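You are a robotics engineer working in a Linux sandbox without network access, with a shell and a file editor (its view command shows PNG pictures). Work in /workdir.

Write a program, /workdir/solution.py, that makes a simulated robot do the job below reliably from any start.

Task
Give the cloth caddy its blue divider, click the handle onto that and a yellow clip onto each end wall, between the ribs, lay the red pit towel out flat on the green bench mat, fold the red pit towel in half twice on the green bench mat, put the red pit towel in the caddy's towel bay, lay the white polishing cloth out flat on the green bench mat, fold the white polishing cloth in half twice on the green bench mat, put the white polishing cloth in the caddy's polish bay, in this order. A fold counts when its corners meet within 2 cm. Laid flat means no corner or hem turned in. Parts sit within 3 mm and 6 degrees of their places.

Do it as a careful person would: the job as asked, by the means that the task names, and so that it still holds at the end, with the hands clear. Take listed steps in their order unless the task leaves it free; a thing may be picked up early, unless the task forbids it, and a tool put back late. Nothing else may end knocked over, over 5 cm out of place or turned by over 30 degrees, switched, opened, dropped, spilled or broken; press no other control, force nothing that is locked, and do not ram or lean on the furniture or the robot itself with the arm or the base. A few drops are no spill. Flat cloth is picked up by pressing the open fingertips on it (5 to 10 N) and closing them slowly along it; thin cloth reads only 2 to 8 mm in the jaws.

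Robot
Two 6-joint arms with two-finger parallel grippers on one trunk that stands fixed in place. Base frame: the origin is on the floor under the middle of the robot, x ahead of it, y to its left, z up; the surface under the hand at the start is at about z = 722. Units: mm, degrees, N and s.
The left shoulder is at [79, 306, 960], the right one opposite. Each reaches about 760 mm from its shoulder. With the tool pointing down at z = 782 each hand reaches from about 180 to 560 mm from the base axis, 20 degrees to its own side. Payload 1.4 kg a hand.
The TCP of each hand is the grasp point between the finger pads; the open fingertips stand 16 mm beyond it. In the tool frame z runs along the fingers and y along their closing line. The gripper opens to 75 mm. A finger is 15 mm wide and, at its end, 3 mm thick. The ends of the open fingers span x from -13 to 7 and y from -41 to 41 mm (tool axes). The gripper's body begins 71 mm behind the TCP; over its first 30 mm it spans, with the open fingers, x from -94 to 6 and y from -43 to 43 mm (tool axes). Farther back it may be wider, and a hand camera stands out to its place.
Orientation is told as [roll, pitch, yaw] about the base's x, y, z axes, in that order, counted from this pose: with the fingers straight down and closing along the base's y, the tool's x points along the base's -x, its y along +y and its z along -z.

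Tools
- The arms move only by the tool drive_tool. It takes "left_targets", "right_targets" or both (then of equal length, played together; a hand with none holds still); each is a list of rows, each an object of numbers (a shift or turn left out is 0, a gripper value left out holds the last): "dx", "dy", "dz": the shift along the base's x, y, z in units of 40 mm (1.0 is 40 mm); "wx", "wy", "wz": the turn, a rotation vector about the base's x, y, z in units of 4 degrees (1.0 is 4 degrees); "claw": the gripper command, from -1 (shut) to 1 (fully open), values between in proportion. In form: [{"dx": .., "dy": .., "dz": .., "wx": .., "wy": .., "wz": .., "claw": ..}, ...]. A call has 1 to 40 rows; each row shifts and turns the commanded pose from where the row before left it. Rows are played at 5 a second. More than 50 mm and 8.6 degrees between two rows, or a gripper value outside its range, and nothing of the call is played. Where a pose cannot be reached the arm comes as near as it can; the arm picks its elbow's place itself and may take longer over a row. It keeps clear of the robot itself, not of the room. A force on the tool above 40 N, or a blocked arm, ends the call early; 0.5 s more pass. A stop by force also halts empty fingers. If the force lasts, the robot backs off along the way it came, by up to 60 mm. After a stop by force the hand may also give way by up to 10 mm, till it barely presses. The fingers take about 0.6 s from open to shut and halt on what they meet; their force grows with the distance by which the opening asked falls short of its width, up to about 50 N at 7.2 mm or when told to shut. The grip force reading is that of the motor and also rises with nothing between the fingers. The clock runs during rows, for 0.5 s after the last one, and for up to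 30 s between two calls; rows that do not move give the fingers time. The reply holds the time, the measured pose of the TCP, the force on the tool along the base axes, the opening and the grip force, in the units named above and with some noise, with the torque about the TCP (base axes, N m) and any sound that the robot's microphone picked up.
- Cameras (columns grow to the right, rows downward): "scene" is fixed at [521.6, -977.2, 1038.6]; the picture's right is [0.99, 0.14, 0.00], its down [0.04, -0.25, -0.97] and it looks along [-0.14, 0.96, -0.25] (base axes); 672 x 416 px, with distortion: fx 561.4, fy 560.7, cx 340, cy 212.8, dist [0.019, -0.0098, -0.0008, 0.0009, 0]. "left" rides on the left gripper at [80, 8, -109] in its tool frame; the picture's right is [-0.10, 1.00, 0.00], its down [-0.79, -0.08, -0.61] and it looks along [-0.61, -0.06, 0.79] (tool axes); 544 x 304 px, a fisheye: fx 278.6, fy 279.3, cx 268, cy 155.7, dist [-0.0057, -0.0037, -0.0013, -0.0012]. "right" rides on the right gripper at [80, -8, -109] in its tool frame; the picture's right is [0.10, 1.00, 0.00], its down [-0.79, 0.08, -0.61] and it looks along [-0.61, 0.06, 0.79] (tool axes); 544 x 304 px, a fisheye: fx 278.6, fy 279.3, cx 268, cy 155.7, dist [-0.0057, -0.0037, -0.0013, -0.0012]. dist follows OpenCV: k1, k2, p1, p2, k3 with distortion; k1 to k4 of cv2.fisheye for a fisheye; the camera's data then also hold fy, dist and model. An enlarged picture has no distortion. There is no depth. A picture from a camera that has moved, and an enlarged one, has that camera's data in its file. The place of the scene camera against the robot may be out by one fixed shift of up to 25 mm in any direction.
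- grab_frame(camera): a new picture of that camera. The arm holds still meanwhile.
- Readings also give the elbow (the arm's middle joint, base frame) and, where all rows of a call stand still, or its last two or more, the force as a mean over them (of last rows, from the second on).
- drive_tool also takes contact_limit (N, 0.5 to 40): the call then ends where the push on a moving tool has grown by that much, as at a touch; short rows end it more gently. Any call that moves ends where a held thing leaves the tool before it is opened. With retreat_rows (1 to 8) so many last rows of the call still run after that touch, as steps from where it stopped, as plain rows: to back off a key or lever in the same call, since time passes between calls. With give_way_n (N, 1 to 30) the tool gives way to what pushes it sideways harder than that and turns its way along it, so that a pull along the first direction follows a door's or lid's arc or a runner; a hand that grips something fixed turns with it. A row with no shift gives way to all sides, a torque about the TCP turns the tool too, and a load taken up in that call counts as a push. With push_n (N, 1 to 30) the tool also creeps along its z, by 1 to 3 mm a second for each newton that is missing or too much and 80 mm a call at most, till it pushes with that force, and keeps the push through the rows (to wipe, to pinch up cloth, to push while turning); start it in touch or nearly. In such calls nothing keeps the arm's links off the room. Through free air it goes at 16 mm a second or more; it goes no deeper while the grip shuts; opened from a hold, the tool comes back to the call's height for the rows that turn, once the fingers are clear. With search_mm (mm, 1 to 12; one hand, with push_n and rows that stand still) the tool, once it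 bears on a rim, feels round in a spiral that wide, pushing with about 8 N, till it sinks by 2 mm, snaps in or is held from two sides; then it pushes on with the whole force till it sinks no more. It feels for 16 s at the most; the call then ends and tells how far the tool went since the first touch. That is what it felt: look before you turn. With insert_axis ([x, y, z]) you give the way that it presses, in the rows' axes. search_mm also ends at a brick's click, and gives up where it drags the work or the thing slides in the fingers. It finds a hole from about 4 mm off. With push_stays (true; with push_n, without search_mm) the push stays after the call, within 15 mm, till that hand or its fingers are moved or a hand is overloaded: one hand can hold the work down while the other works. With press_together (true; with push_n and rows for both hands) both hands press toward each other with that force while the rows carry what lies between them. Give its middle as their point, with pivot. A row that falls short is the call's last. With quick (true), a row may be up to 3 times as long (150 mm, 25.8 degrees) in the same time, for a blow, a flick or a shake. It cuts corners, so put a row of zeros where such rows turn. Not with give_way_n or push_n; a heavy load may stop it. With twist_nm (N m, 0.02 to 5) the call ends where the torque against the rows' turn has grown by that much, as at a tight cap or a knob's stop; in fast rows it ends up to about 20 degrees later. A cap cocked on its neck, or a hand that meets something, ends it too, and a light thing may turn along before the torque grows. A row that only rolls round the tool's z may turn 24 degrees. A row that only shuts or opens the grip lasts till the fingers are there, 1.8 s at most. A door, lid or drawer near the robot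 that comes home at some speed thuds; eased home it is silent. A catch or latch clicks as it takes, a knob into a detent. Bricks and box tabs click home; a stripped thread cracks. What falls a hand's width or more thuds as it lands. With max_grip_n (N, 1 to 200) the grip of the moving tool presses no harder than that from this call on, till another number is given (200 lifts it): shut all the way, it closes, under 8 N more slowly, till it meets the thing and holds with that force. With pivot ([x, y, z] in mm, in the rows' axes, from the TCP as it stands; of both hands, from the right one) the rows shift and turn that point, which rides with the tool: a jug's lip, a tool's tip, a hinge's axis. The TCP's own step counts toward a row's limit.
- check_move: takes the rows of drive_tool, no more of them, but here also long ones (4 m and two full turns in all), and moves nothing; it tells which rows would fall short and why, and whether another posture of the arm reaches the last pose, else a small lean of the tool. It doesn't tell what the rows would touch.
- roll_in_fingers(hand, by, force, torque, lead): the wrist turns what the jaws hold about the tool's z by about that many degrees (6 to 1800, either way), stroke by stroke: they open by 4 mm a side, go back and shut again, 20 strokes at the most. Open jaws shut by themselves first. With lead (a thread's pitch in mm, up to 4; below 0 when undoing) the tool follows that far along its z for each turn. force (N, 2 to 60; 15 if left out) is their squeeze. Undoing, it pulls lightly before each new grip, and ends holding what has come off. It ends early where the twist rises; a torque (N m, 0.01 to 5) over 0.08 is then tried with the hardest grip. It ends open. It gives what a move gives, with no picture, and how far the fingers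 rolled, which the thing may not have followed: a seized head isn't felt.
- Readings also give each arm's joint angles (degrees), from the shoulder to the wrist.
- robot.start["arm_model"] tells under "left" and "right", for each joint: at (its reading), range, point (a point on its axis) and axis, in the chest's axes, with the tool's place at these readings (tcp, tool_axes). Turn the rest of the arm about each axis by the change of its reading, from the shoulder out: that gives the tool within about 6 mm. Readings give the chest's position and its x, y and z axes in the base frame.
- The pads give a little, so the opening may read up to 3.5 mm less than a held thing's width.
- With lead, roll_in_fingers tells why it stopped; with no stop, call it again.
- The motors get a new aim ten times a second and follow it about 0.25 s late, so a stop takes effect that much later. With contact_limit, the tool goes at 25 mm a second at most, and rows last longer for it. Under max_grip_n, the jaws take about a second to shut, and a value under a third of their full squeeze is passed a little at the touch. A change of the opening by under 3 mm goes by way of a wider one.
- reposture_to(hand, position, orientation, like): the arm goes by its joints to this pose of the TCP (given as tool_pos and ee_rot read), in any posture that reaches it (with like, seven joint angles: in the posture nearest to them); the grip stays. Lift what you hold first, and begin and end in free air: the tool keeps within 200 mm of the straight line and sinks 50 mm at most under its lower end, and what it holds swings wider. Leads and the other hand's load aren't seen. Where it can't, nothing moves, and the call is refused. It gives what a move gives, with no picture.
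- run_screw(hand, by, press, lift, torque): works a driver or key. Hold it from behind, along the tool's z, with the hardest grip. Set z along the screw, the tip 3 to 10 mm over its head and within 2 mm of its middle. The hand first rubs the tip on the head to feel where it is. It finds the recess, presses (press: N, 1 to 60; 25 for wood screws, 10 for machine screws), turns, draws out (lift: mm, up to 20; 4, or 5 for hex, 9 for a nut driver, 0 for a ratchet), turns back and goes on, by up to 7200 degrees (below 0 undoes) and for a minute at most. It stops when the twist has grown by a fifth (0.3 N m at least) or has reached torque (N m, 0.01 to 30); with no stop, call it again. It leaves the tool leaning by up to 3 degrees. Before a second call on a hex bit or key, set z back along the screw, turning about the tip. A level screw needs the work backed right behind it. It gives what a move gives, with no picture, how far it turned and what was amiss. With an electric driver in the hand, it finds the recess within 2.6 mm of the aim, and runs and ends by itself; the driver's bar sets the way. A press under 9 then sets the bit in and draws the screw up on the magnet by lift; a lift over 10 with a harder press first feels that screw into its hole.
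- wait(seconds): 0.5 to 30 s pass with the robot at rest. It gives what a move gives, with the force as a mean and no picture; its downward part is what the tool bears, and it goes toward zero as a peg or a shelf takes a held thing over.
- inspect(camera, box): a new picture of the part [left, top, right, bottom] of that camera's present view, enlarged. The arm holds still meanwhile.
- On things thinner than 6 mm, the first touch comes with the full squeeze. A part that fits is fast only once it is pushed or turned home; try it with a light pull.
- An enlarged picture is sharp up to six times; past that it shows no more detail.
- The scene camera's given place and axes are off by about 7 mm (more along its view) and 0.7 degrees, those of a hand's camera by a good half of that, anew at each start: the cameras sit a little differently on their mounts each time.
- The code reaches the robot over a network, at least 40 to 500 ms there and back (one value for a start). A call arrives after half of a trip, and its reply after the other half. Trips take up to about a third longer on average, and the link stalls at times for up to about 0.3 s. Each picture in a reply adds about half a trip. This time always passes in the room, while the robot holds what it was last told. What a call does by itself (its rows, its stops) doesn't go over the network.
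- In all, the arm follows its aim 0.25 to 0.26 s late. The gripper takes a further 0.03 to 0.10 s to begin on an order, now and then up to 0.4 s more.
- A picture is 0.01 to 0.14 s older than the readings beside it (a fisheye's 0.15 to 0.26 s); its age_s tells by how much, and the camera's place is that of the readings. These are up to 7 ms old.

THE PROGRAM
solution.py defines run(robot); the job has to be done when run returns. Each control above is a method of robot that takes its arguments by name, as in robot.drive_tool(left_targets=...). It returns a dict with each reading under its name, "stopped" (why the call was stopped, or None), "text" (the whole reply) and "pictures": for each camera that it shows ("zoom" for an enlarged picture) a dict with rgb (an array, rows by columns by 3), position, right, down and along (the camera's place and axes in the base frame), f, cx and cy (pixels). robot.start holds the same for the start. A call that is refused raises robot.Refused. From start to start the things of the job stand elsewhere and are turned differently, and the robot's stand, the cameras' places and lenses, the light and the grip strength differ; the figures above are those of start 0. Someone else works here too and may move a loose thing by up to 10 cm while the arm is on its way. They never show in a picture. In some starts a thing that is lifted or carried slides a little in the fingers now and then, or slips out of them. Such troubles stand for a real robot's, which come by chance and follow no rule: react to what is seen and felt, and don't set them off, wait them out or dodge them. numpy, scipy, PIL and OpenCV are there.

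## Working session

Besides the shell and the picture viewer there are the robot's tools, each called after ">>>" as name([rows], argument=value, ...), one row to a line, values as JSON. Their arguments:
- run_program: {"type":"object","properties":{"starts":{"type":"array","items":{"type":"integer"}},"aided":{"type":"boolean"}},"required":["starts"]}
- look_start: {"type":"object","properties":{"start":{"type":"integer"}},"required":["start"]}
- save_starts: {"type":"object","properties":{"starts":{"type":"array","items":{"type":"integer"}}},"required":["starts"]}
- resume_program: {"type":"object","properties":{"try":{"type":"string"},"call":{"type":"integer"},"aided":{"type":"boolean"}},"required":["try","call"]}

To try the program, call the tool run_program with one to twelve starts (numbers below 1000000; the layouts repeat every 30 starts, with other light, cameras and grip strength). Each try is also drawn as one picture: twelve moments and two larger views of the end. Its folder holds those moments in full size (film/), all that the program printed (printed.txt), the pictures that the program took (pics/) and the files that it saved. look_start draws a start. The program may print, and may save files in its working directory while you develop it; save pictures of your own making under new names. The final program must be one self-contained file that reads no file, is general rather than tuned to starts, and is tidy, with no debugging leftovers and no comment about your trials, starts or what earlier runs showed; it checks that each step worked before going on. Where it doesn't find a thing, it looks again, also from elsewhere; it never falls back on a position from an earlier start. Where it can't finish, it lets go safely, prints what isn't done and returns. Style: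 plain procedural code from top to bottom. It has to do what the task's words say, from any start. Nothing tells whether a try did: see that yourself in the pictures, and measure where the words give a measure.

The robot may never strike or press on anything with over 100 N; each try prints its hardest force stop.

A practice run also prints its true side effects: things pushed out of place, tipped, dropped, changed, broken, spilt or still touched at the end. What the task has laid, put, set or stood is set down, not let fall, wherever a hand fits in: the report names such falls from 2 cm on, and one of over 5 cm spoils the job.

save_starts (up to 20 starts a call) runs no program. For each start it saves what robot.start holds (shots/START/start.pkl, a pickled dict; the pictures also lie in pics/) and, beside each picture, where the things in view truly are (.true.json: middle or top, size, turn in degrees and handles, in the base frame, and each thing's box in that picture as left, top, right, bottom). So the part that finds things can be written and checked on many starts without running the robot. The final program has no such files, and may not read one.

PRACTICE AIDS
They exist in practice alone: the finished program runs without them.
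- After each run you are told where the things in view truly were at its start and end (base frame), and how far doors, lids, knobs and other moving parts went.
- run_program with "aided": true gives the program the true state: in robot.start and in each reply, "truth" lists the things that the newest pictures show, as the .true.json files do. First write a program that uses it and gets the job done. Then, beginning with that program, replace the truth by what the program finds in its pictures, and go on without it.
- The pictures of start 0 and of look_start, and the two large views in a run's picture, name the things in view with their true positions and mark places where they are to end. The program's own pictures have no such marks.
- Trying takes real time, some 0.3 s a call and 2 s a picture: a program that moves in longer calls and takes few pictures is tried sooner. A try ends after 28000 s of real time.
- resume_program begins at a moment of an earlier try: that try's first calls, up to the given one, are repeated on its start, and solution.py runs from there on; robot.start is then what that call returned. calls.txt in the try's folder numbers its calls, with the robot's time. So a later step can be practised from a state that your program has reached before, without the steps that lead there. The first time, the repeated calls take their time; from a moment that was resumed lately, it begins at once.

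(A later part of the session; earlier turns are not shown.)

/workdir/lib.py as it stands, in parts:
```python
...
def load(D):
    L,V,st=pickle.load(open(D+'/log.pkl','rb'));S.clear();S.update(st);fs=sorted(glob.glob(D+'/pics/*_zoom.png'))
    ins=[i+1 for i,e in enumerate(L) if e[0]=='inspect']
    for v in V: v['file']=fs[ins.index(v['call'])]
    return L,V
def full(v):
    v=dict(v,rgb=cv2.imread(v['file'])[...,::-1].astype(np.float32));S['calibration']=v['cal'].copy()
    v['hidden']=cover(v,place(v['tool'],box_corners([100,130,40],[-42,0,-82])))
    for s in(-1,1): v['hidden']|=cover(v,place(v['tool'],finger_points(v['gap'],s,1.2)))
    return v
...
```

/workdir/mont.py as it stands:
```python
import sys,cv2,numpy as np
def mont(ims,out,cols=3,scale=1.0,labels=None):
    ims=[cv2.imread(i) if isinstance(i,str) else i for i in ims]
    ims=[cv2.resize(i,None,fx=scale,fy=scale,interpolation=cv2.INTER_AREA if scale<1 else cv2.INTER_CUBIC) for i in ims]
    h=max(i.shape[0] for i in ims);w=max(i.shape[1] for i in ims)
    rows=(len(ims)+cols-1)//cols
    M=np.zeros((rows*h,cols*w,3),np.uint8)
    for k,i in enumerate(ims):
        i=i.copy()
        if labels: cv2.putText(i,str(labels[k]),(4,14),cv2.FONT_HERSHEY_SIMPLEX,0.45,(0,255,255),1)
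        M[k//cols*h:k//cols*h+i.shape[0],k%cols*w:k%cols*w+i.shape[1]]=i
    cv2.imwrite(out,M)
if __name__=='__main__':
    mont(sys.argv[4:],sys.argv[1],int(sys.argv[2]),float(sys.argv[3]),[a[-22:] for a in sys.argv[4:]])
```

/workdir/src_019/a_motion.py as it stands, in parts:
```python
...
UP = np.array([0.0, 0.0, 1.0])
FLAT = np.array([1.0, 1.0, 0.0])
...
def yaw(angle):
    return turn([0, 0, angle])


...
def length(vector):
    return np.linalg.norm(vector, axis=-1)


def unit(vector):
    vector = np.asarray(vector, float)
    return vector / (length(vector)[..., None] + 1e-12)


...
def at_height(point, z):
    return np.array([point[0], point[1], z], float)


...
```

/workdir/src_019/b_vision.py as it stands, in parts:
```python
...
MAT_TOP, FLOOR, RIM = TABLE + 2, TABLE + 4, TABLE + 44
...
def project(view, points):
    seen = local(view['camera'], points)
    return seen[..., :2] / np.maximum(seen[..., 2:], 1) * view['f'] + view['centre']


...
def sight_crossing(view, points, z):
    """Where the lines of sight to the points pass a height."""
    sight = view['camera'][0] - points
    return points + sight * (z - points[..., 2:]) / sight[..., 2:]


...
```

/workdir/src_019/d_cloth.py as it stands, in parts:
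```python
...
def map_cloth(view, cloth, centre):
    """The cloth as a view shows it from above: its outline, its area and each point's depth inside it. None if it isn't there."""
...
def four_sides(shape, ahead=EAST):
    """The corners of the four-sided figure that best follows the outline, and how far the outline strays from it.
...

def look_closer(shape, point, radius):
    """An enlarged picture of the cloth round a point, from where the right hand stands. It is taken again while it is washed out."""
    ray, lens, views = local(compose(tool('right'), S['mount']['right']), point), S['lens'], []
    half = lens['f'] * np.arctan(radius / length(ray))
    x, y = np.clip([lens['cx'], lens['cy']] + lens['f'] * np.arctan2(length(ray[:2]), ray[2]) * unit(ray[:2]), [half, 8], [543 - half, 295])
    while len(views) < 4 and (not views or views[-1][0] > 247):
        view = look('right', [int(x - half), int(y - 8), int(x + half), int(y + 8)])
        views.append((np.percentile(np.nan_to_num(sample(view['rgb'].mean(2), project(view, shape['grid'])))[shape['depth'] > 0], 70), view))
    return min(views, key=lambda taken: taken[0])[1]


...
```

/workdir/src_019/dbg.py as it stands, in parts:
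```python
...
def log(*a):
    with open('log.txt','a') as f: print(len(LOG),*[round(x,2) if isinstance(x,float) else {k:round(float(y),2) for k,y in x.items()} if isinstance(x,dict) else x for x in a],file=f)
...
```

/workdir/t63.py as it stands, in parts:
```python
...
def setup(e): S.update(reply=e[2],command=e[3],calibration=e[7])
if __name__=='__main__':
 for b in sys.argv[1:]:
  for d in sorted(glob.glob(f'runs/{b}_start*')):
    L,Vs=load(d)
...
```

```bash
cd /workdir; cat > t64.py <<'E'
from lib import *
import re
def cases(b):
    for d in sorted(glob.glob(f'runs/{b}_start*')):
        L,Vs=load(d)
        for i,v in enumerate(Vs[:-1]):
            if 'cloth' in v and 'cal' in v and 'stack' in Vs[i+1]['who'] and 'look_closer' in Vs[i+1]['who']:
                c=v['cloth'];o=np.array(c['own'])
                if length((o[:,None]-o)*FLAT).max()>50: continue
                j=i+1
                while j+1<len(Vs) and 'look_closer' in Vs[j+1]['who']: j+=1
                shape=map_cloth(full(v),c,at_height(c['outline'].mean(0),MAT_TOP+1+2*c['layer']))
                yield d[14:]+':%d'%v['call'],full(Vs[j]),shape,c,o[np.argsort(o[:,2])]
if __name__=='__main__':
    ims=[]
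    for name,v,shape,c,o in cases('019'):
        cs=four_sides(shape,yaw(16)[:,0])[0];k=length(cs-o.mean(0)).argmin();u=unit(cs[(k+1)%4]-cs[k]);n=np.cross(UP,u)
        org=at_height(cs[k],MAT_TOP+3*c['layer']);a=np.arange(-20,55,1/3)
        g=org+a[None,:,None]*n+a[:,None,None]*u
        px=project(v,g).astype(np.float32);im=cv2.remap(v['rgb'],px[...,0],px[...,1],cv2.INTER_CUBIC)
        l=im[...,0];m=np.median(l[150:,150:]);e=np.clip(160+(np.log(l.clip(1))-np.log(m))*(300 if c['colour']=='red' else 600),0,255).astype(np.uint8);e=cv2.cvtColor(e,8)
        for p,col in zip(o,((255,0,0),(0,255,0),(0,255,255),(0,0,255))):
            q=sight_crossing(v,p,org[2])-org;cv2.circle(e,(int((q@n+20)*3),int((q@u+20)*3)),2,col,-1)
        cv2.putText(e,'%s %s'%(name,c['colour'][0]),(100,215),0,.45,(0,255,255));ims.append(e)
    print(len(ims),v['rgb'].shape,v['f']);ims=ims[:32]
    while len(ims)%8: ims.append(ims[0]*0)
    cv2.imwrite('v/a.png',np.vstack([np.hstack(ims[i:i+8]) for i in range(0,len(ims),8)]))
E
python3 t64.py
```

```text
27 (544, 544, 3) 762.0
```

View /workdir/v/a.png

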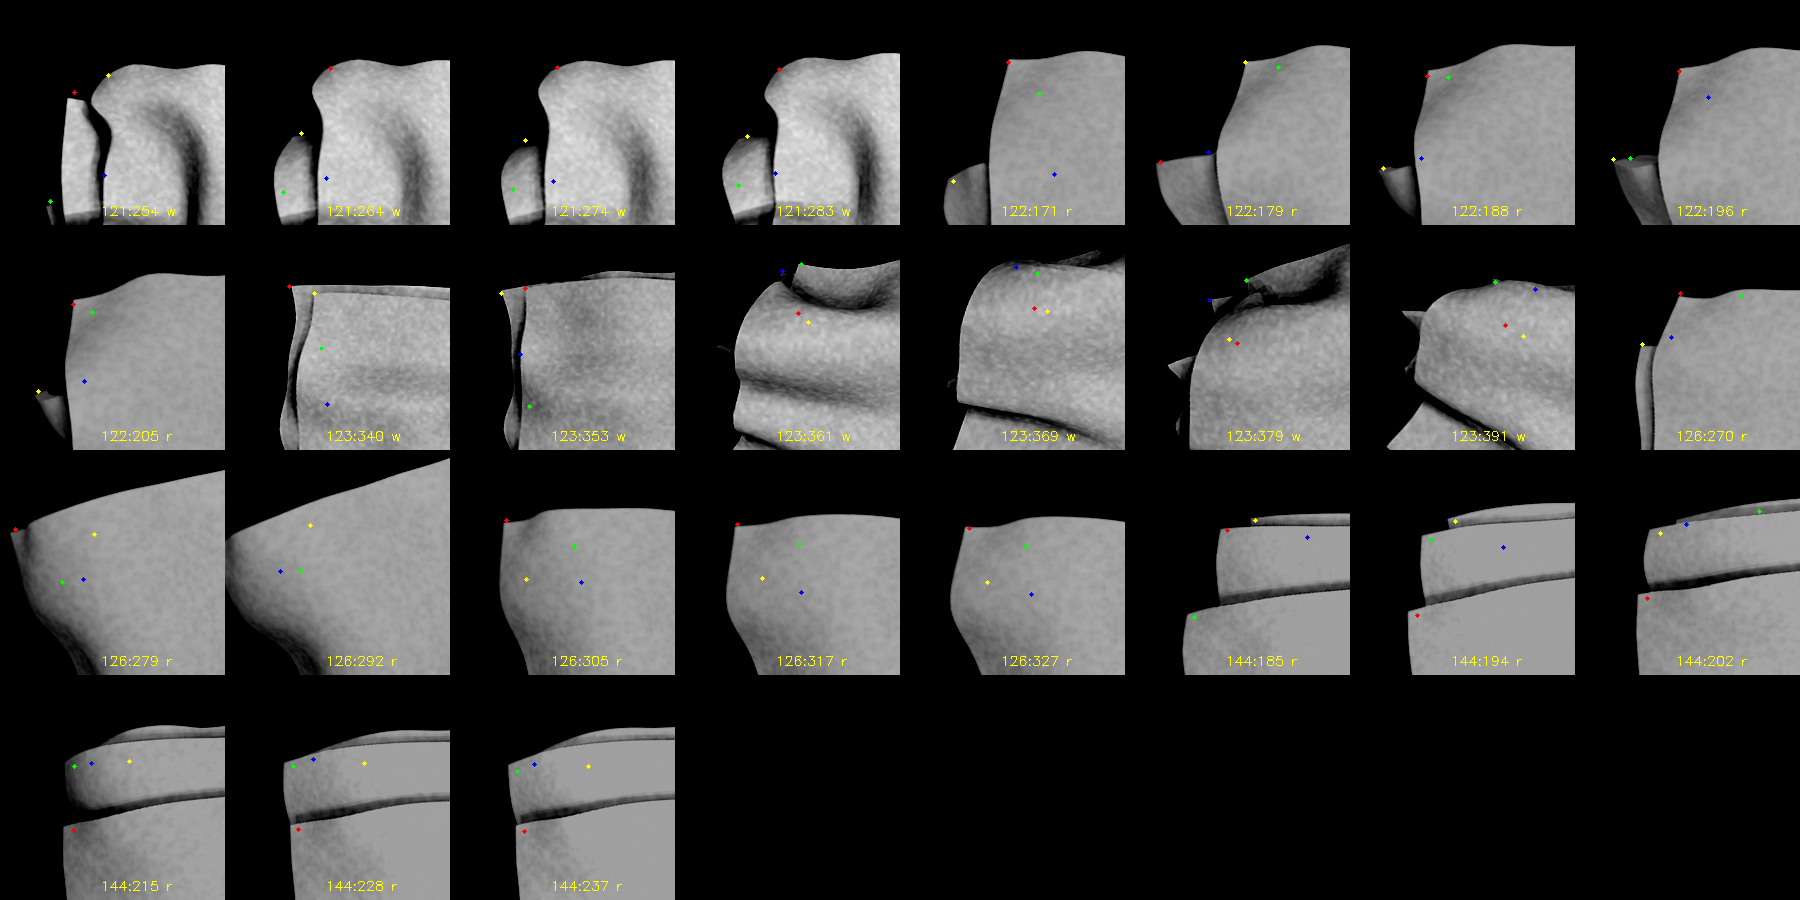

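```bash
cd /workdir; cat > t65.py <<'E'
import re,glob,sys,numpy as np
np.set_printoptions(suppress=True,linewidth=200,precision=0,floatmode='fixed')
for col in ('red','white'):
    E=[]
    for d in sorted(glob.glob(f'runs/{sys.argv[1]}_start*')):
        c=''
        for l in open(d+'/log.txt'):
            if '===== fold ' in l: c=l.split()[3]
            if 'HEMS' in l and c==col:
                x=np.array([[float(y) for y in m.split()] for m in re.findall(r'\[([^]]*)\]',l)]);e=(x[[0,2]]-x[3:5]).ravel();E.append(e)
                if abs(e).max()>7: print(d[14:],l.split()[0],col,'true',x[3:5].ravel(),'err',e)
    print(col,len(E),'median',np.median(E,0).round(1).tolist(),'mad',(1.5*np.median(abs(E-np.median(E,0)),0)).round(1).tolist())
E
python3 t65.py 019
```

```text
120 221 red true [-13.  -2.   0.  -1.] err [13. -6. -6. -7.]
120 229 red true [-22.  -0. -10.  -2.] err [15. -6.  9. -4.]
122 119 red true [-11.  -1.  -3.  -1.] err [ 9. -7. -7. -7.]
122 134 red true [-12.  -4.  -3.  -2.] err [12. -4. -7. -6.]
122 149 red true [-11.  -4.  -3.  -2.] err [12. -2. -6. -5.]
126 196 red true [-8. -3. -7. -4.] err [ 7.  3. -2.  4.]
126 223 red true [-9. -4. -7. -2.] err [9. 4. 6. 2.]
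126 252 red true [-8. -5. -7. -4.] err [8. 5. 4. 4.]
130 201 red true [-8.  4. -7.  4.] err [  4. -12.  -3. -12.]
144 148 red true [12. -0. 23. -2.] err [ 0. -8. -3. -6.]
red 17 median [6.9, -3.7, -2.7, -4.4] mad [5.0, 4.1, 3.8, 2.2]
121 189 white true [16.  2. 25. -1.] err [ 9. -2.  1.  1.]
121 203 white true [ 8. -2. -1.  4.] err [ 6. -0. -4. -8.]
123 100 white true [-12. -17.   3. -14.] err [ 11.  -7.  -3. -10.]
123 123 white true [ -8. -16.   4. -15.] err [ 8.  9. -4.  8.]
123 284 white true [25.  5.  2.  6.] err [ -2. -12.   4. -14.]
123 297 white true [14.  2.  2.  5.] err [ -0. -10.   3. -14.]
127 249 white true [-8. -7. -7. -4.] err [19. -1. 24. -3.]
127 283 white true [ -7. -10.  -8.  -3.] err [11.  5. 19. -3.]
131 172 white true [ -1.  10. -24.   7.] err [ 21. -10.  44.  -7.]
131 195 white true [ -2.   5. -10.   3.] err [ 22. -10.   8. -10.]
131 218 white true [-2.  5. -8.  4.] err [21. -3.  6. -5.]
137 91 white true [28. 12.  5. 13.] err [-1. -6.  5. -8.]
137 106 white true [-10.  -4.   0.   0.] err [ 8. -2.  0. -7.]
137 113 white true [-30.  -5.  -8.  -4.] err [13.  5.  8.  4.]
137 122 white true [-82.  -7. -40.  -4.] err [141.  17.  83.  13.]
137 267 white true [ 27.  20. -14.  19.] err [-2. -6. 13. -7.]
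137 280 white true [ 27.  17. -10.  19.] err [ -5.  -8.  26. -10.]
137 290 white true [28. 18. -7. 16.] err [ -3. -10.  20. -10.]
137 298 white true [ 26.  17. -10.  15.] err [-1. -9. 22. -7.]
137 306 white true [ 15.  13. -10.  15.] err [ 9. -4. 19. -7.]
145 171 white true [-3. -1. -3.  4.] err [30.  2. 28. -3.]
145 179 white true [ -6. -12.  -2.   4.] err [  6.   2.   4. -14.]
white 29 median [5.9, -1.3, 4.1, -6.6] mad [10.8, 6.8, 9.6, 4.9]
```

```bash
cd /workdir; ls; wc -l src/*; cat build.sh; cat mk.sh; cat ed.py
```

```text
E.pkl
build.sh
cal0.py
cl.sh
coll.pkl
cs.sh
ed.py
lib.py
ls
mk.sh
mock.py
mont.py
obs.pkl
obs2.pkl
obs3.pkl
p1.py
p15.py
p19.py
p2.py
p20.py
p3.py
p4.py
p5.py
p6.py
pics
pinches.pkl
runs
sc.py
sc2.py
shots
show.py
solution.py
src
src_008
src_009
src_011
src_012
src_015
src_018
src_019
start0
sysid.pkl
t1.py
t10.py
t11.py
t12.py
t13.py
t14.py
t15.py
t16.py
t17.py
t18.py
t19.py
t2.py
t20.py
t21.py
t22.py
t23.py
t24.py
t25.py
t26.py
t27.py
t28.py
t29.py
t3.py
t30.py
t31.py
t32.py
t33.py
t34.py
t35.py
t36.py
t37.py
t38.py
t39.py
t4.py
t40.py
t41.py
t42.py
t43.py
t44.py
t45.py
t46.py
t47.py
t48.py
t5.py
t50.py
t51.py
t52.py
t53.py
t54.py
t55.py
t56.py
t57.py
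t58.py
t59.py
t6.py
t60.py
t61.py
t62.py
t63.py
t64.py
t65.py
t7.py
t8.py
t9.py
tips.pkl
v
   471 src/a_motion.py
   410 src/b_vision.py
   461 src/c_parts.py
   931 src/d_cloth.py
   113 src/dbg.py
    52 src/e10.py
    62 src/e11.py
    65 src/e12.py
    92 src/e2.py
    30 src/e3.py
     6 src/e4.py
    27 src/e5.py
    25 src/e6.py
    55 src/e7.py
    63 src/e8.py
    18 src/e9.py
    98 src/p0_base.py
    12 src/y_begin.py
  2991 total
#!/bin/bash
# ./build.sh e3  -> experiment ; ./build.sh -> final
cd /workdir/src
if [ -n "$1" ]; then cat [a-d]_*.py y_*.py dbg.py $1.py > ../solution.py; else cat [a-d]_*.py y_*.py z_*.py > ../solution.py; fi
#!/bin/bash
# mock runs on two cores
a=();b=();i=0;for s in "$@"; do if ((i%2)); then b+=($s); else a+=($s); fi; i=$((i+1)); done
timeout 560 python3 mock.py "${a[@]}" > /tmp/m1.txt 2>&1 &
timeout 560 python3 mock.py "${b[@]}" > /tmp/m2.txt 2>&1; wait; cat /tmp/m1.txt /tmp/m2.txt | cut -c1-520
import re
def sub(f,a,b,n=1):
    s=open('/workdir/src/'+f).read();assert s.count(a)>=1,(f,a);assert n==0 or s.count(a)==n,(f,a,s.count(a));open('/workdir/src/'+f,'w').write(s.replace(a,b))
def setdef(f,name,new):
    s=open('/workdir/src/'+f).read();m=re.search(r'^def '+name+r'\(.*?\n\n\n',s,re.S|re.M);assert m,name
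    open('/workdir/src/'+f,'w').write(s[:m.start()]+(new.strip('\n')+'\n\n\n' if new.strip() else '')+s[m.end():])
```

```bash
cd /workdir; cat src/a_*.py
```

```text
"""Assembles the cloth caddy, then lays out, folds and stows the towel and the polishing cloth.

Lengths are in mm, angles in degrees. A pose is a pair (position, rotation matrix) in the base frame.
"""
import re

import cv2
import numpy as np
from scipy.linalg import block_diag
from scipy.spatial.transform import Rotation

# ---------------------------------------------------------------- geometry

UP = np.array([0.0, 0.0, 1.0])
FLAT = np.array([1.0, 1.0, 0.0])
S = {}  # what the program knows at present; filled by begin()


def turn(vector):
    return cv2.Rodrigues(np.radians(np.array(vector, float)))[0]


def yaw(angle):
    return turn([0, 0, angle])


def turn_vector(rotation):
    return Rotation.from_matrix(rotation).as_rotvec(degrees=True)


def length(vector):
    return np.linalg.norm(vector, axis=-1)


def unit(vector):
    vector = np.asarray(vector, float)
    return vector / (length(vector)[..., None] + 1e-12)


def bearing(vector):
    return np.degrees(np.arctan2(vector[1], vector[0]))


def wrap(angle, period=360):
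    return (angle + period / 2) % period - period / 2


def place(pose, points):
    """From a pose's own frame to the frame that the pose is given in."""
    return pose[0] + np.asarray(points, float) @ pose[1].T


def local(pose, points):
    return (np.asarray(points, float) - pose[0]) @ pose[1]


def compose(a, b):
    return place(a, b[0]), a[1] @ b[1]


def invert(pose):
    return -pose[0] @ pose[1], pose[1].T


def raised(pose, height):
    return pose[0] + height * UP, pose[1]


def shifted(pose, shift):
    return pose[0] + shift, pose[1]


def pivoted(pose, point, vector):
    """A pose turned about a point."""
    return point + turn(vector) @ (pose[0] - point), turn(vector) @ pose[1]


def at_height(point, z):
    return np.array([point[0], point[1], z], float)


# ---------------------------------------------------------------- the arms

SIDE = {'left': 1, 'right': -1}
DOWN = np.diag([-1.0, 1.0, -1.0])
TIP = np.array([4.0, 0.0, 16.0])  # the fingertips, in the tool frame
UPPER_ARM, FOREARM, WRIST, ELBOW_BEND = 264.0, 252.2, 74.0, np.radians(13.77)
FLANGE = np.array([44.06, 0.0, 166.3])
JOINT_LOW = np.array([-143, -83, 42, -83, 7, -113])
JOINT_HIGH = np.array([143, 113, 170, 83, 173, 113])
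DEAD_BAND = np.array([0.5, 1.1, 0.95, 0.83, 0.84, 0.85])  # how far friction and play keep a joint behind its command
PLAY = np.array([0.2, 0.06, 0.05, 0.08, 0.12, 0.2])
RATTLE = np.array([0.2, 0.1, 0.1, 0.25, 0.3, 0.3])
STIFFNESS = np.array([80.0, 80.0, 80.0, 10.0, 10.0, 10.0])  # N m per radian
# The room that the robot keeps round an arm, as balls: link (upper arm, forearm, wrist, tool), place on it and radius.
BALLS = np.array([[0, 0, 0, 10, 70], [0, 0, 0, -100, 52], [1, -35, 0, -200, 58], [1, -35, 0, -140, 42], [1, -35, 0, -80, 40],
                  [1, 0, 0, 0, 54], [1, 29, 0, 28, 43], [2, -67, 0, -4, 38], [2, -25, 0, 0, 38], [2, 20, 0, -10, 40],
                  [3, -44, 0, -110, 36], [3, -90, 50, -68, 15], [3, -90, -50, -68, 15], [3, -80, 0, -76, 22], [3, -12, 63, -66, 11],
                  [3, -12, -63, -66, 11], [3, 84, 0, -124, 17], [3, 40, 0, -112, 12], [3, -35, 45, -22, 14], [3, -35, -45, -22, 14],
                  [3, -4, 0, -4, 36]], float)
TABLE = 722.0
CLEAR = TABLE + 128  # a TCP this high passes over everything on the bench

# Calibration, estimated from the pictures. For each arm: joint offsets (6), the camera's shift and turn on its
# mount (6), the arm base's shift and turn (6) and sag (3). For the mat and the caddy: x, y and yaw.
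SLOT = {'left': slice(0, 21), 'right': slice(21, 42), 'mat': slice(42, 45), 'caddy': slice(45, 48)}
ARM_GUESS = np.r_[0, -0.5, 0.2, np.zeros(13), -0.55, 0, 0.04, 0.07, 0.42]
ARM_SPREAD = np.r_[0.6, 0.8, 1, 2.4, 1.4, 2.7, 3, 3, 3.7, [0.35] * 3, 5, 3, 3, 0.3, 0.5, 0.4, 0.03, 0.1, 0.3]


def arm_base(hand):
    return np.array([60.0, 300.0 * SIDE[hand], 960.0])


def forward(hand, joints):
    swing, shoulder, elbow, wrist, roll, spin = np.radians(joints)
    out = np.array([np.cos(swing), np.sin(swing), 0])
    side = np.array([-out[1], out[0], 0])
    pitch = shoulder + elbow + wrist
    links = np.array([UPPER_ARM, FOREARM, WRIST])
    slopes = np.array([shoulder, shoulder + elbow - ELBOW_BEND, pitch])
    centre = arm_base(hand) + out * (20 + links @ np.sin(slopes)) + UP * (links @ np.cos(slopes))
    ahead = out * np.sin(pitch) + UP * np.cos(pitch)
    x = out * np.cos(pitch) - UP * np.sin(pitch)
    y = side * np.sin(roll) - ahead * np.cos(roll)
    rotation = np.column_stack([x * np.cos(spin) + y * np.sin(spin), y * np.cos(spin) - x * np.sin(spin),
                                ahead * np.sin(roll) + side * np.cos(roll)])
    return centre + rotation @ FLANGE, rotation


def inverse(hand, pose):
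    """Joint angles for a pose; the elbow comes out straight if the pose is too far away."""
    centre = pose[0] - pose[1] @ FLANGE - arm_base(hand)
    swing = np.arctan2(centre[1], centre[0])
    out = np.array([np.cos(swing), np.sin(swing), 0])
    side = np.array([-out[1], out[0], 0])
    z = pose[1][:, 2]
    pitch = np.arctan2(z @ out, z[2]) % (2 * np.pi)
    radius, height = centre @ out - 20 - WRIST * np.sin(pitch), centre[2] - WRIST * np.cos(pitch)
    bend = np.arccos(max(-1, min(1, (radius ** 2 + height ** 2 - UPPER_ARM ** 2 - FOREARM ** 2) / (2 * UPPER_ARM * FOREARM))))
    shoulder = np.arctan2(radius, height) - np.arctan2(FOREARM * np.sin(bend), UPPER_ARM + FOREARM * np.cos(bend))
    roll = np.arccos(max(-1, min(1, z @ side)))
    x = out * np.cos(pitch) - UP * np.sin(pitch)
    y = side * np.sin(roll) - (out * np.sin(pitch) + UP * np.cos(pitch)) * np.cos(roll)
    spin = np.arctan2(y @ pose[1][:, 0], x @ pose[1][:, 0])
    return np.degrees([swing, shoulder, bend + ELBOW_BEND, pitch - shoulder - bend - ELBOW_BEND, roll, spin])


def joint_error(errors, joints):
    """By how much the true joint angles exceed the motors' readings."""
    _, shoulder, elbow, wrist, roll, _ = np.radians(joints)
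    on_wrist = (0.74 + 0.6 * np.sin(roll)) * np.sin(shoulder + elbow + wrist)
    on_elbow = on_wrist + 4.5 * np.sin(shoulder + elbow - ELBOW_BEND)
    error = errors[:6].copy()
    error[1:4] += errors[18:21] * [on_elbow + 7.9 * np.sin(shoulder), on_elbow, on_wrist]
    return error


def base_error(hand, errors):
    rotation = turn(errors[15:18])
    shift = errors[12:15] + [4.4 * errors[3], 2.2 * errors[4], 0]  # wrist offsets turn the hand more than they move its tips
    return arm_base(hand) + shift - rotation @ arm_base(hand), rotation


def errors_of(hand):
    return S['calibration'][SLOT[hand]]


def reading(hand):
    rotation = Rotation.from_euler('xyz', S['reply'][hand + '_ee_rot'], degrees=True).as_matrix()
    return np.array(S['reply'][hand + '_tool_pos'], float), rotation @ DOWN


def opening(hand):
    return S['reply'][hand + '_opening']


def true_joints(hand, read, errors):
    joints = inverse(hand, read)
    return joints + joint_error(errors, joints) - PLAY * np.tanh((inverse(hand, S['command'][hand]) - joints) / 0.3)


def true_pose(hand, read, errors):
    return compose(base_error(hand, errors), forward(hand, true_joints(hand, read, errors)))


def tool(hand):
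    """Where the TCP truly is."""
    return true_pose(hand, reading(hand), errors_of(hand))


def joints_for(hand, pose):
    return inverse(hand, compose(invert(base_error(hand, errors_of(hand))), pose))


def pose_at(hand, joints):
    return compose(base_error(hand, errors_of(hand)), forward(hand, joints))


def goal(hand):
    """Where the TCP will be after the moves planned so far."""
    return pose_at(hand, S['goal'][hand])


def reserve(hand, pose):
    """The least distance of a joint from the end of its useful range; below zero the pose is out of reach."""
    joints = joints_for(hand, pose)
    return min((joints - JOINT_LOW).min(), (JOINT_HIGH - joints).min())


def arm_balls(hand, joints):
    """The centres of the balls that fill an arm."""
    swing, shoulder, elbow, wrist = joints[:4]
    point, links = arm_base(hand) + 20 * yaw(swing)[:, 0], []
    for span, slope in ((UPPER_ARM, shoulder), (FOREARM, shoulder + elbow - np.degrees(ELBOW_BEND)), (WRIST, shoulder + elbow + wrist)):
        rotation = yaw(swing) @ turn([0, slope, 0])
        point = point + span * rotation[:, 2]
        links.append((point, rotation))
    links.append(forward(hand, joints))
    return np.vstack([place(link, BALLS[BALLS[:, 0] == index, 1:4]) for index, link in enumerate(links)])


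def balls_at(hand, pose):
    joints = joints_for(hand, pose)
    return arm_balls(hand, joints - joint_error(errors_of(hand), joints))


def arms_apart(left, right):
    """The gaps between all balls of the left arm and all of the right."""
    return length(left[..., :, None, :] - right[..., None, :, :]) - BALLS[:, 4:] - BALLS[:, 4]


def trunk_room(balls):
    """How far an arm stays from the robot's trunk and the beam that crosses it."""
    beam = length(np.maximum(np.abs(balls - [0, 0, 831.5]) - [162, 420, 29.5], 0)) - BALLS[:, 4] - 10 * (BALLS[:, 1] > 80)
    return min(beam[2:].min(), length(np.maximum(np.abs(balls[0, :2]) - [62, 90], 0)) - BALLS[0, 4])


def aim(point, heading, tilt):
    """The pose with the fingertips at a point, leaning so that they point along a heading, with the jaws level."""
    rotation = yaw(heading) @ turn([0, -tilt, 0]) @ DOWN
    return point - rotation @ TIP, rotation


def outward(hand, point):
    return bearing(point - arm_base(hand))


def leaning(hand, point, rotation):
    """The pose with the fingertips at a point that the arm reaches with the least lean and spin away from a rotation."""
    across, poses = yaw(outward(hand, point))[:, 1], []
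    for lean in sorted(range(-60, 90, 3), key=abs):
        turned = turn(-lean * across) @ rotation
        spin = S['goal'][hand][5] + wrap(joints_for(hand, (point - turned @ TIP, turned))[5] - S['goal'][hand][5])
        turned = turned @ yaw(np.clip(spin, -104, 104) - spin)
        poses.append((point - turned @ TIP, turned))
        if reserve(hand, poses[-1]) > 4:
            return poses[-1]
    return max(poses, key=lambda pose: reserve(hand, pose))


def reach(hand, point, tilt=0):
    return leaning(hand, point, aim(point, outward(hand, point), tilt)[1])


# ---------------------------------------------------------------- moving

def forget_command(hand):
    """After a stop the robot takes the place where the hand stands as its new command."""
    S['command'][hand] = reading(hand)
    S['goal'][hand] = true_joints(hand, reading(hand), errors_of(hand))
    S['lead'][hand], S['trim'][hand] = np.zeros(6), np.zeros(6)
    S['push'][hand] = np.zeros(3)


def levers(hand, joints, point=TIP):
    """How a point of the tool moves with each joint, in mm a degree."""
    at = place(forward(hand, joints), point)
    return np.array([place(forward(hand, joints + step), point) - at for step in np.eye(6) * 0.01]) / 0.01


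def queue_row(hand):
    """Queues the command that takes the joints to their goal against friction and makes them give the push."""
    joints = S['goal'][hand]
    command = joints - joint_error(errors_of(hand), joints) + S['lead'][hand] + S['trim'][hand]
    if S['push'][hand].any():
        torques = np.degrees(levers(hand, joints)) @ S['push'][hand] / 1000
        command += np.degrees(torques / STIFFNESS)
    S['queue'][hand].append((forward(hand, np.clip(command, JOINT_LOW - [4, 4, 20, 4, 4, 4], JOINT_HIGH + 4)), S['claw'][hand]))


def route(hand, pose, count):
    """Joint angles along the straight line to a pose, or straight through joint space if that line can't be held."""
    start, first, last = goal(hand), S['goal'][hand], joints_for(hand, pose)
    swing = turn_vector(pose[1] @ start[1].T)
    shares = np.arange(count + 1) / count
    path = np.array([joints_for(hand, (start[0] + share * (pose[0] - start[0]), turn(share * swing) @ start[1])) for share in shares])
    low, high = np.min([JOINT_LOW, first, last], 0) - 2, np.max([JOINT_HIGH, first, last], 0) + 2
    if (path < low).any() or (path > high).any() or np.abs(np.diff(path, axis=0)).max() > 30:
        path = first + shares[:, None] * (last - first)
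    return path[1:]


def rows_needed(hand, pose, step):
    swing = max(length(turn_vector(pose[1] @ goal(hand)[1].T)), abs(joints_for(hand, pose)[5] - S['goal'][hand][5]) * 0.8)
    return int(max(length(pose[0] - goal(hand)[0]) / step, swing / 7)) + 1


def plan(hand, pose=None, claw=None, step=35, rows=None, push=None):
    """Queues a move (step: mm a row). The opening and the force on what the tips touch change evenly along it."""
    pose = pose or goal(hand)
    count = rows or rows_needed(hand, pose, step)
    for index, joints in enumerate(route(hand, pose, count)):
        S['lead'][hand] = np.clip(S['lead'][hand] + (joints - S['goal'][hand]) * DEAD_BAND / 0.2, -DEAD_BAND, DEAD_BAND)
        S['goal'][hand] = joints
        if claw is not None:
            S['claw'][hand] += (claw - S['claw'][hand]) / (count - index)
        if push is not None:
            S['push'][hand] = S['push'][hand] + (push - S['push'][hand]) / (count - index)
        queue_row(hand)


def pause(hand, rows):
    for _ in range(rows):
        queue_row(hand)


def plan_together(poses, step=35, **options):
    """Queues moves of one or both hands that begin and end at the same time."""
    longest = max(len(queue) for queue in S['queue'].values())
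    count = max(rows_needed(hand, pose, step) for hand, pose in poses.items())
    for hand, pose in poses.items():
        pause(hand, longest - len(S['queue'][hand]))
        plan(hand, pose, rows=count, **options)


def stagger():
    """Delays one hand's queued moves by as few rows as keep the arms apart."""
    if not all(S['queue'].values()):
        return
    rows = {hand: [(S['command'][hand], S['queue'][hand][0][1])] + S['queue'][hand] for hand in SIDE}
    left, right = (np.array([arm_balls(hand, inverse(hand, pose)) for pose, _ in rows[hand]]) for hand in SIDE)
    room, ticks, best = arms_apart(left[:, None], right).min(axis=(2, 3)), np.arange(len(left) + len(right)), (-np.inf, 0)
    for delay in range(-len(left), len(right) + 1):
        gaps = room[np.clip(ticks - max(delay, 0), 0, len(left) - 1), np.clip(ticks + min(delay, 0), 0, len(right) - 1)]
        best = max(best, (min(gaps.min(), 35) - 0.3 * abs(delay), delay))
    for hand in SIDE:
        S['queue'][hand][:0] = rows[hand][:1] * max(0, best[1] * SIDE[hand])


def send(queues):
    """Turns commanded poses into rows and runs them. Gives how many of the poses were reached."""
    rows, origins = {hand: [] for hand in queues}, []
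    for index in range(max(len(queue) for queue in queues.values())):
        steps = {}
        for hand, queue in queues.items():
            pose, claw = queue[min(index, len(queue) - 1)]
            steps[hand] = pose[0] - S['command'][hand][0], turn_vector(pose[1] @ S['command'][hand][1].T), claw
            S['command'][hand] = pose
        parts = 1 + int(max(max(length(shift) / 49.5, length(swing) / 8.5) for shift, swing, _ in steps.values()))
        origins += [index] * parts
        for hand, (shift, swing, claw) in steps.items():
            values = np.r_[shift / 40 / parts, swing / 4 / parts, np.clip(claw / 37.5 - 1, -1, 1)]
            rows[hand] += [dict(zip(('dx', 'dy', 'dz', 'wx', 'wy', 'wz', 'claw'), values.tolist()))] * parts
    for first in range(0, len(origins), 40):
        reply = S['reply'] = S['robot'].drive_tool(max_grip_n=S['squeeze'], **{hand + '_targets': rows[hand][first:first + 40] for hand in queues})
        S['snaps'] += 'snap' in reply['text'] or 'click' in reply['text']
        if reply['stopped'] or 'out of reach' in reply['text']:
            for hand in SIDE if reply['stopped'] else queues:
                forget_command(hand)
            S['adrift'] = set() if reply['stopped'] else S['adrift'] | set(queues)
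            row = re.search(r'row (\d+)', reply['stopped'] or '')
            return origins[min(first + (int(row[1]) - 1 if row else 0), len(origins) - 1)]
    return origins[-1] + 1


def play():
    """Runs the queued moves. Tells whether they ran to their end.

    Cloth that settles in the jaws is often reported as lost, so that stop only counts while a part is held."""
    queues = {hand: queue for hand, queue in S['queue'].items() if queue}
    planned = {key: dict(S[key]) for key in ('goal', 'lead', 'trim', 'push')}
    S['queue'] = {hand: [] for hand in SIDE}
    for _ in range(5) if queues else ():
        S.update({key: dict(value) for key, value in planned.items()})
        done = send(queues)
        if done == max(len(queue) for queue in queues.values()):
            return True
        if S['held'] or 'left the tool' not in (S['reply']['stopped'] or ''):
            break
        queues = {hand: queue[min(done, len(queue) - 1):] for hand, queue in queues.items()}
    return not queues


def renew_commands():
    """After a move that fell short the robot's command is unknown: gives it anew for hands that stand in free air."""
    for hand in [hand for hand in S['adrift'] if reading(hand)[0][2] > CLEAR - 20]:
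        position, rotation = S['command'][hand]
        try:
            S['reply'] = S['robot'].reposture_to(hand=hand, position=position.tolist(), like=list(S['reply'][hand + '_joint angles']),
                                                 orientation=Rotation.from_matrix(rotation @ DOWN).as_euler('xyz', degrees=True).tolist())
            S['adrift'].discard(hand)
        except S['robot'].Refused:
            continue


def travel(hand, pose, claw=None, height=CLEAR):
    """Queues a move that rises clear, crosses over and comes down to a pose."""
    start = goal(hand)
    if length((pose[0] - start[0]) * FLAT) > 12 or length(turn_vector(pose[1] @ start[1].T)) > 10:
        if start[0][2] < height - 5:
            plan(hand, raised(start, height - start[0][2]))
            pause(hand, 1)
        S['trim'][hand] = np.zeros(6)
        plan(hand, raised(pose, max(0, height - pose[0][2])), claw, step=42)
    plan(hand, pose, claw, step=25)


def tips(hand):
    return place(tool(hand), TIP)


def relax(hand):
    """Queues a row that takes all force off the hand where it stands."""
    S['goal'][hand] = joints_for(hand, tool(hand))
    S['lead'][hand], S['trim'][hand], S['push'][hand] = np.zeros(6), np.zeros(6), np.zeros(3)
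    queue_row(hand)


def dip(hand, depth, rows):
    """Queues a move down by the shoulder alone, which leaves the other joints as they stand."""
    change = -depth / levers(hand, S['goal'][hand])[1, 2]
    S['lead'][hand][1] = np.sign(change) * DEAD_BAND[1]
    for _ in range(rows):
        S['goal'][hand] = S['goal'][hand] + [0, change / rows, 0, 0, 0, 0]
        queue_row(hand)


def hover(hand, pose, height):
    """Queues a move to where a dip by a height ends in a pose."""
    target = joints_for(hand, pose)
    target[1] += height / levers(hand, target)[1, 2]
    plan(hand, pose_at(hand, target), step=7)
    pause(hand, 1)


def line_up(hand, pose, point=TIP, tolerance=0.9):
    """Lets the wrist make up for the other joints' friction, until a dip would take a point of the tool to its place in a pose.

    Tells whether it stood nearly right from the first."""
    target = joints_for(hand, pose)
    lever = levers(hand, target, point)
    sway = length(lever - lever[1] * lever[:, 2:] / lever[1, 2])
    urge, misses = np.zeros(6), []
    while play() and len(misses) < 7:
        joints = joints_for(hand, tool(hand))
        steps = np.linalg.solve(lever[[1, 3, 4]].T, (target - joints) @ lever)[1:]
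        misses.append((np.abs(steps) * sway[3:5]).max())
        note('line', steps * sway[3:5])
        if misses[-1] <= tolerance + 0.3 * (len(misses) == 1):
            return len(misses) == 1
        for joint, step in zip((3, 4), steps):
            if abs(step) * sway[joint] > tolerance:
                way = np.sign(step)
                urge[joint] = urge[joint] * 1.3 + 0.14 * way if urge[joint] * way > 0 else 0.01 * way
                S['lead'][hand][joint] = way * DEAD_BAND[joint]
                S['trim'][hand][joint] = np.clip(joints[joint] + step + urge[joint] - S['goal'][hand][joint], -3.5, 3.5)
        pause(hand, 1)
    return False
```

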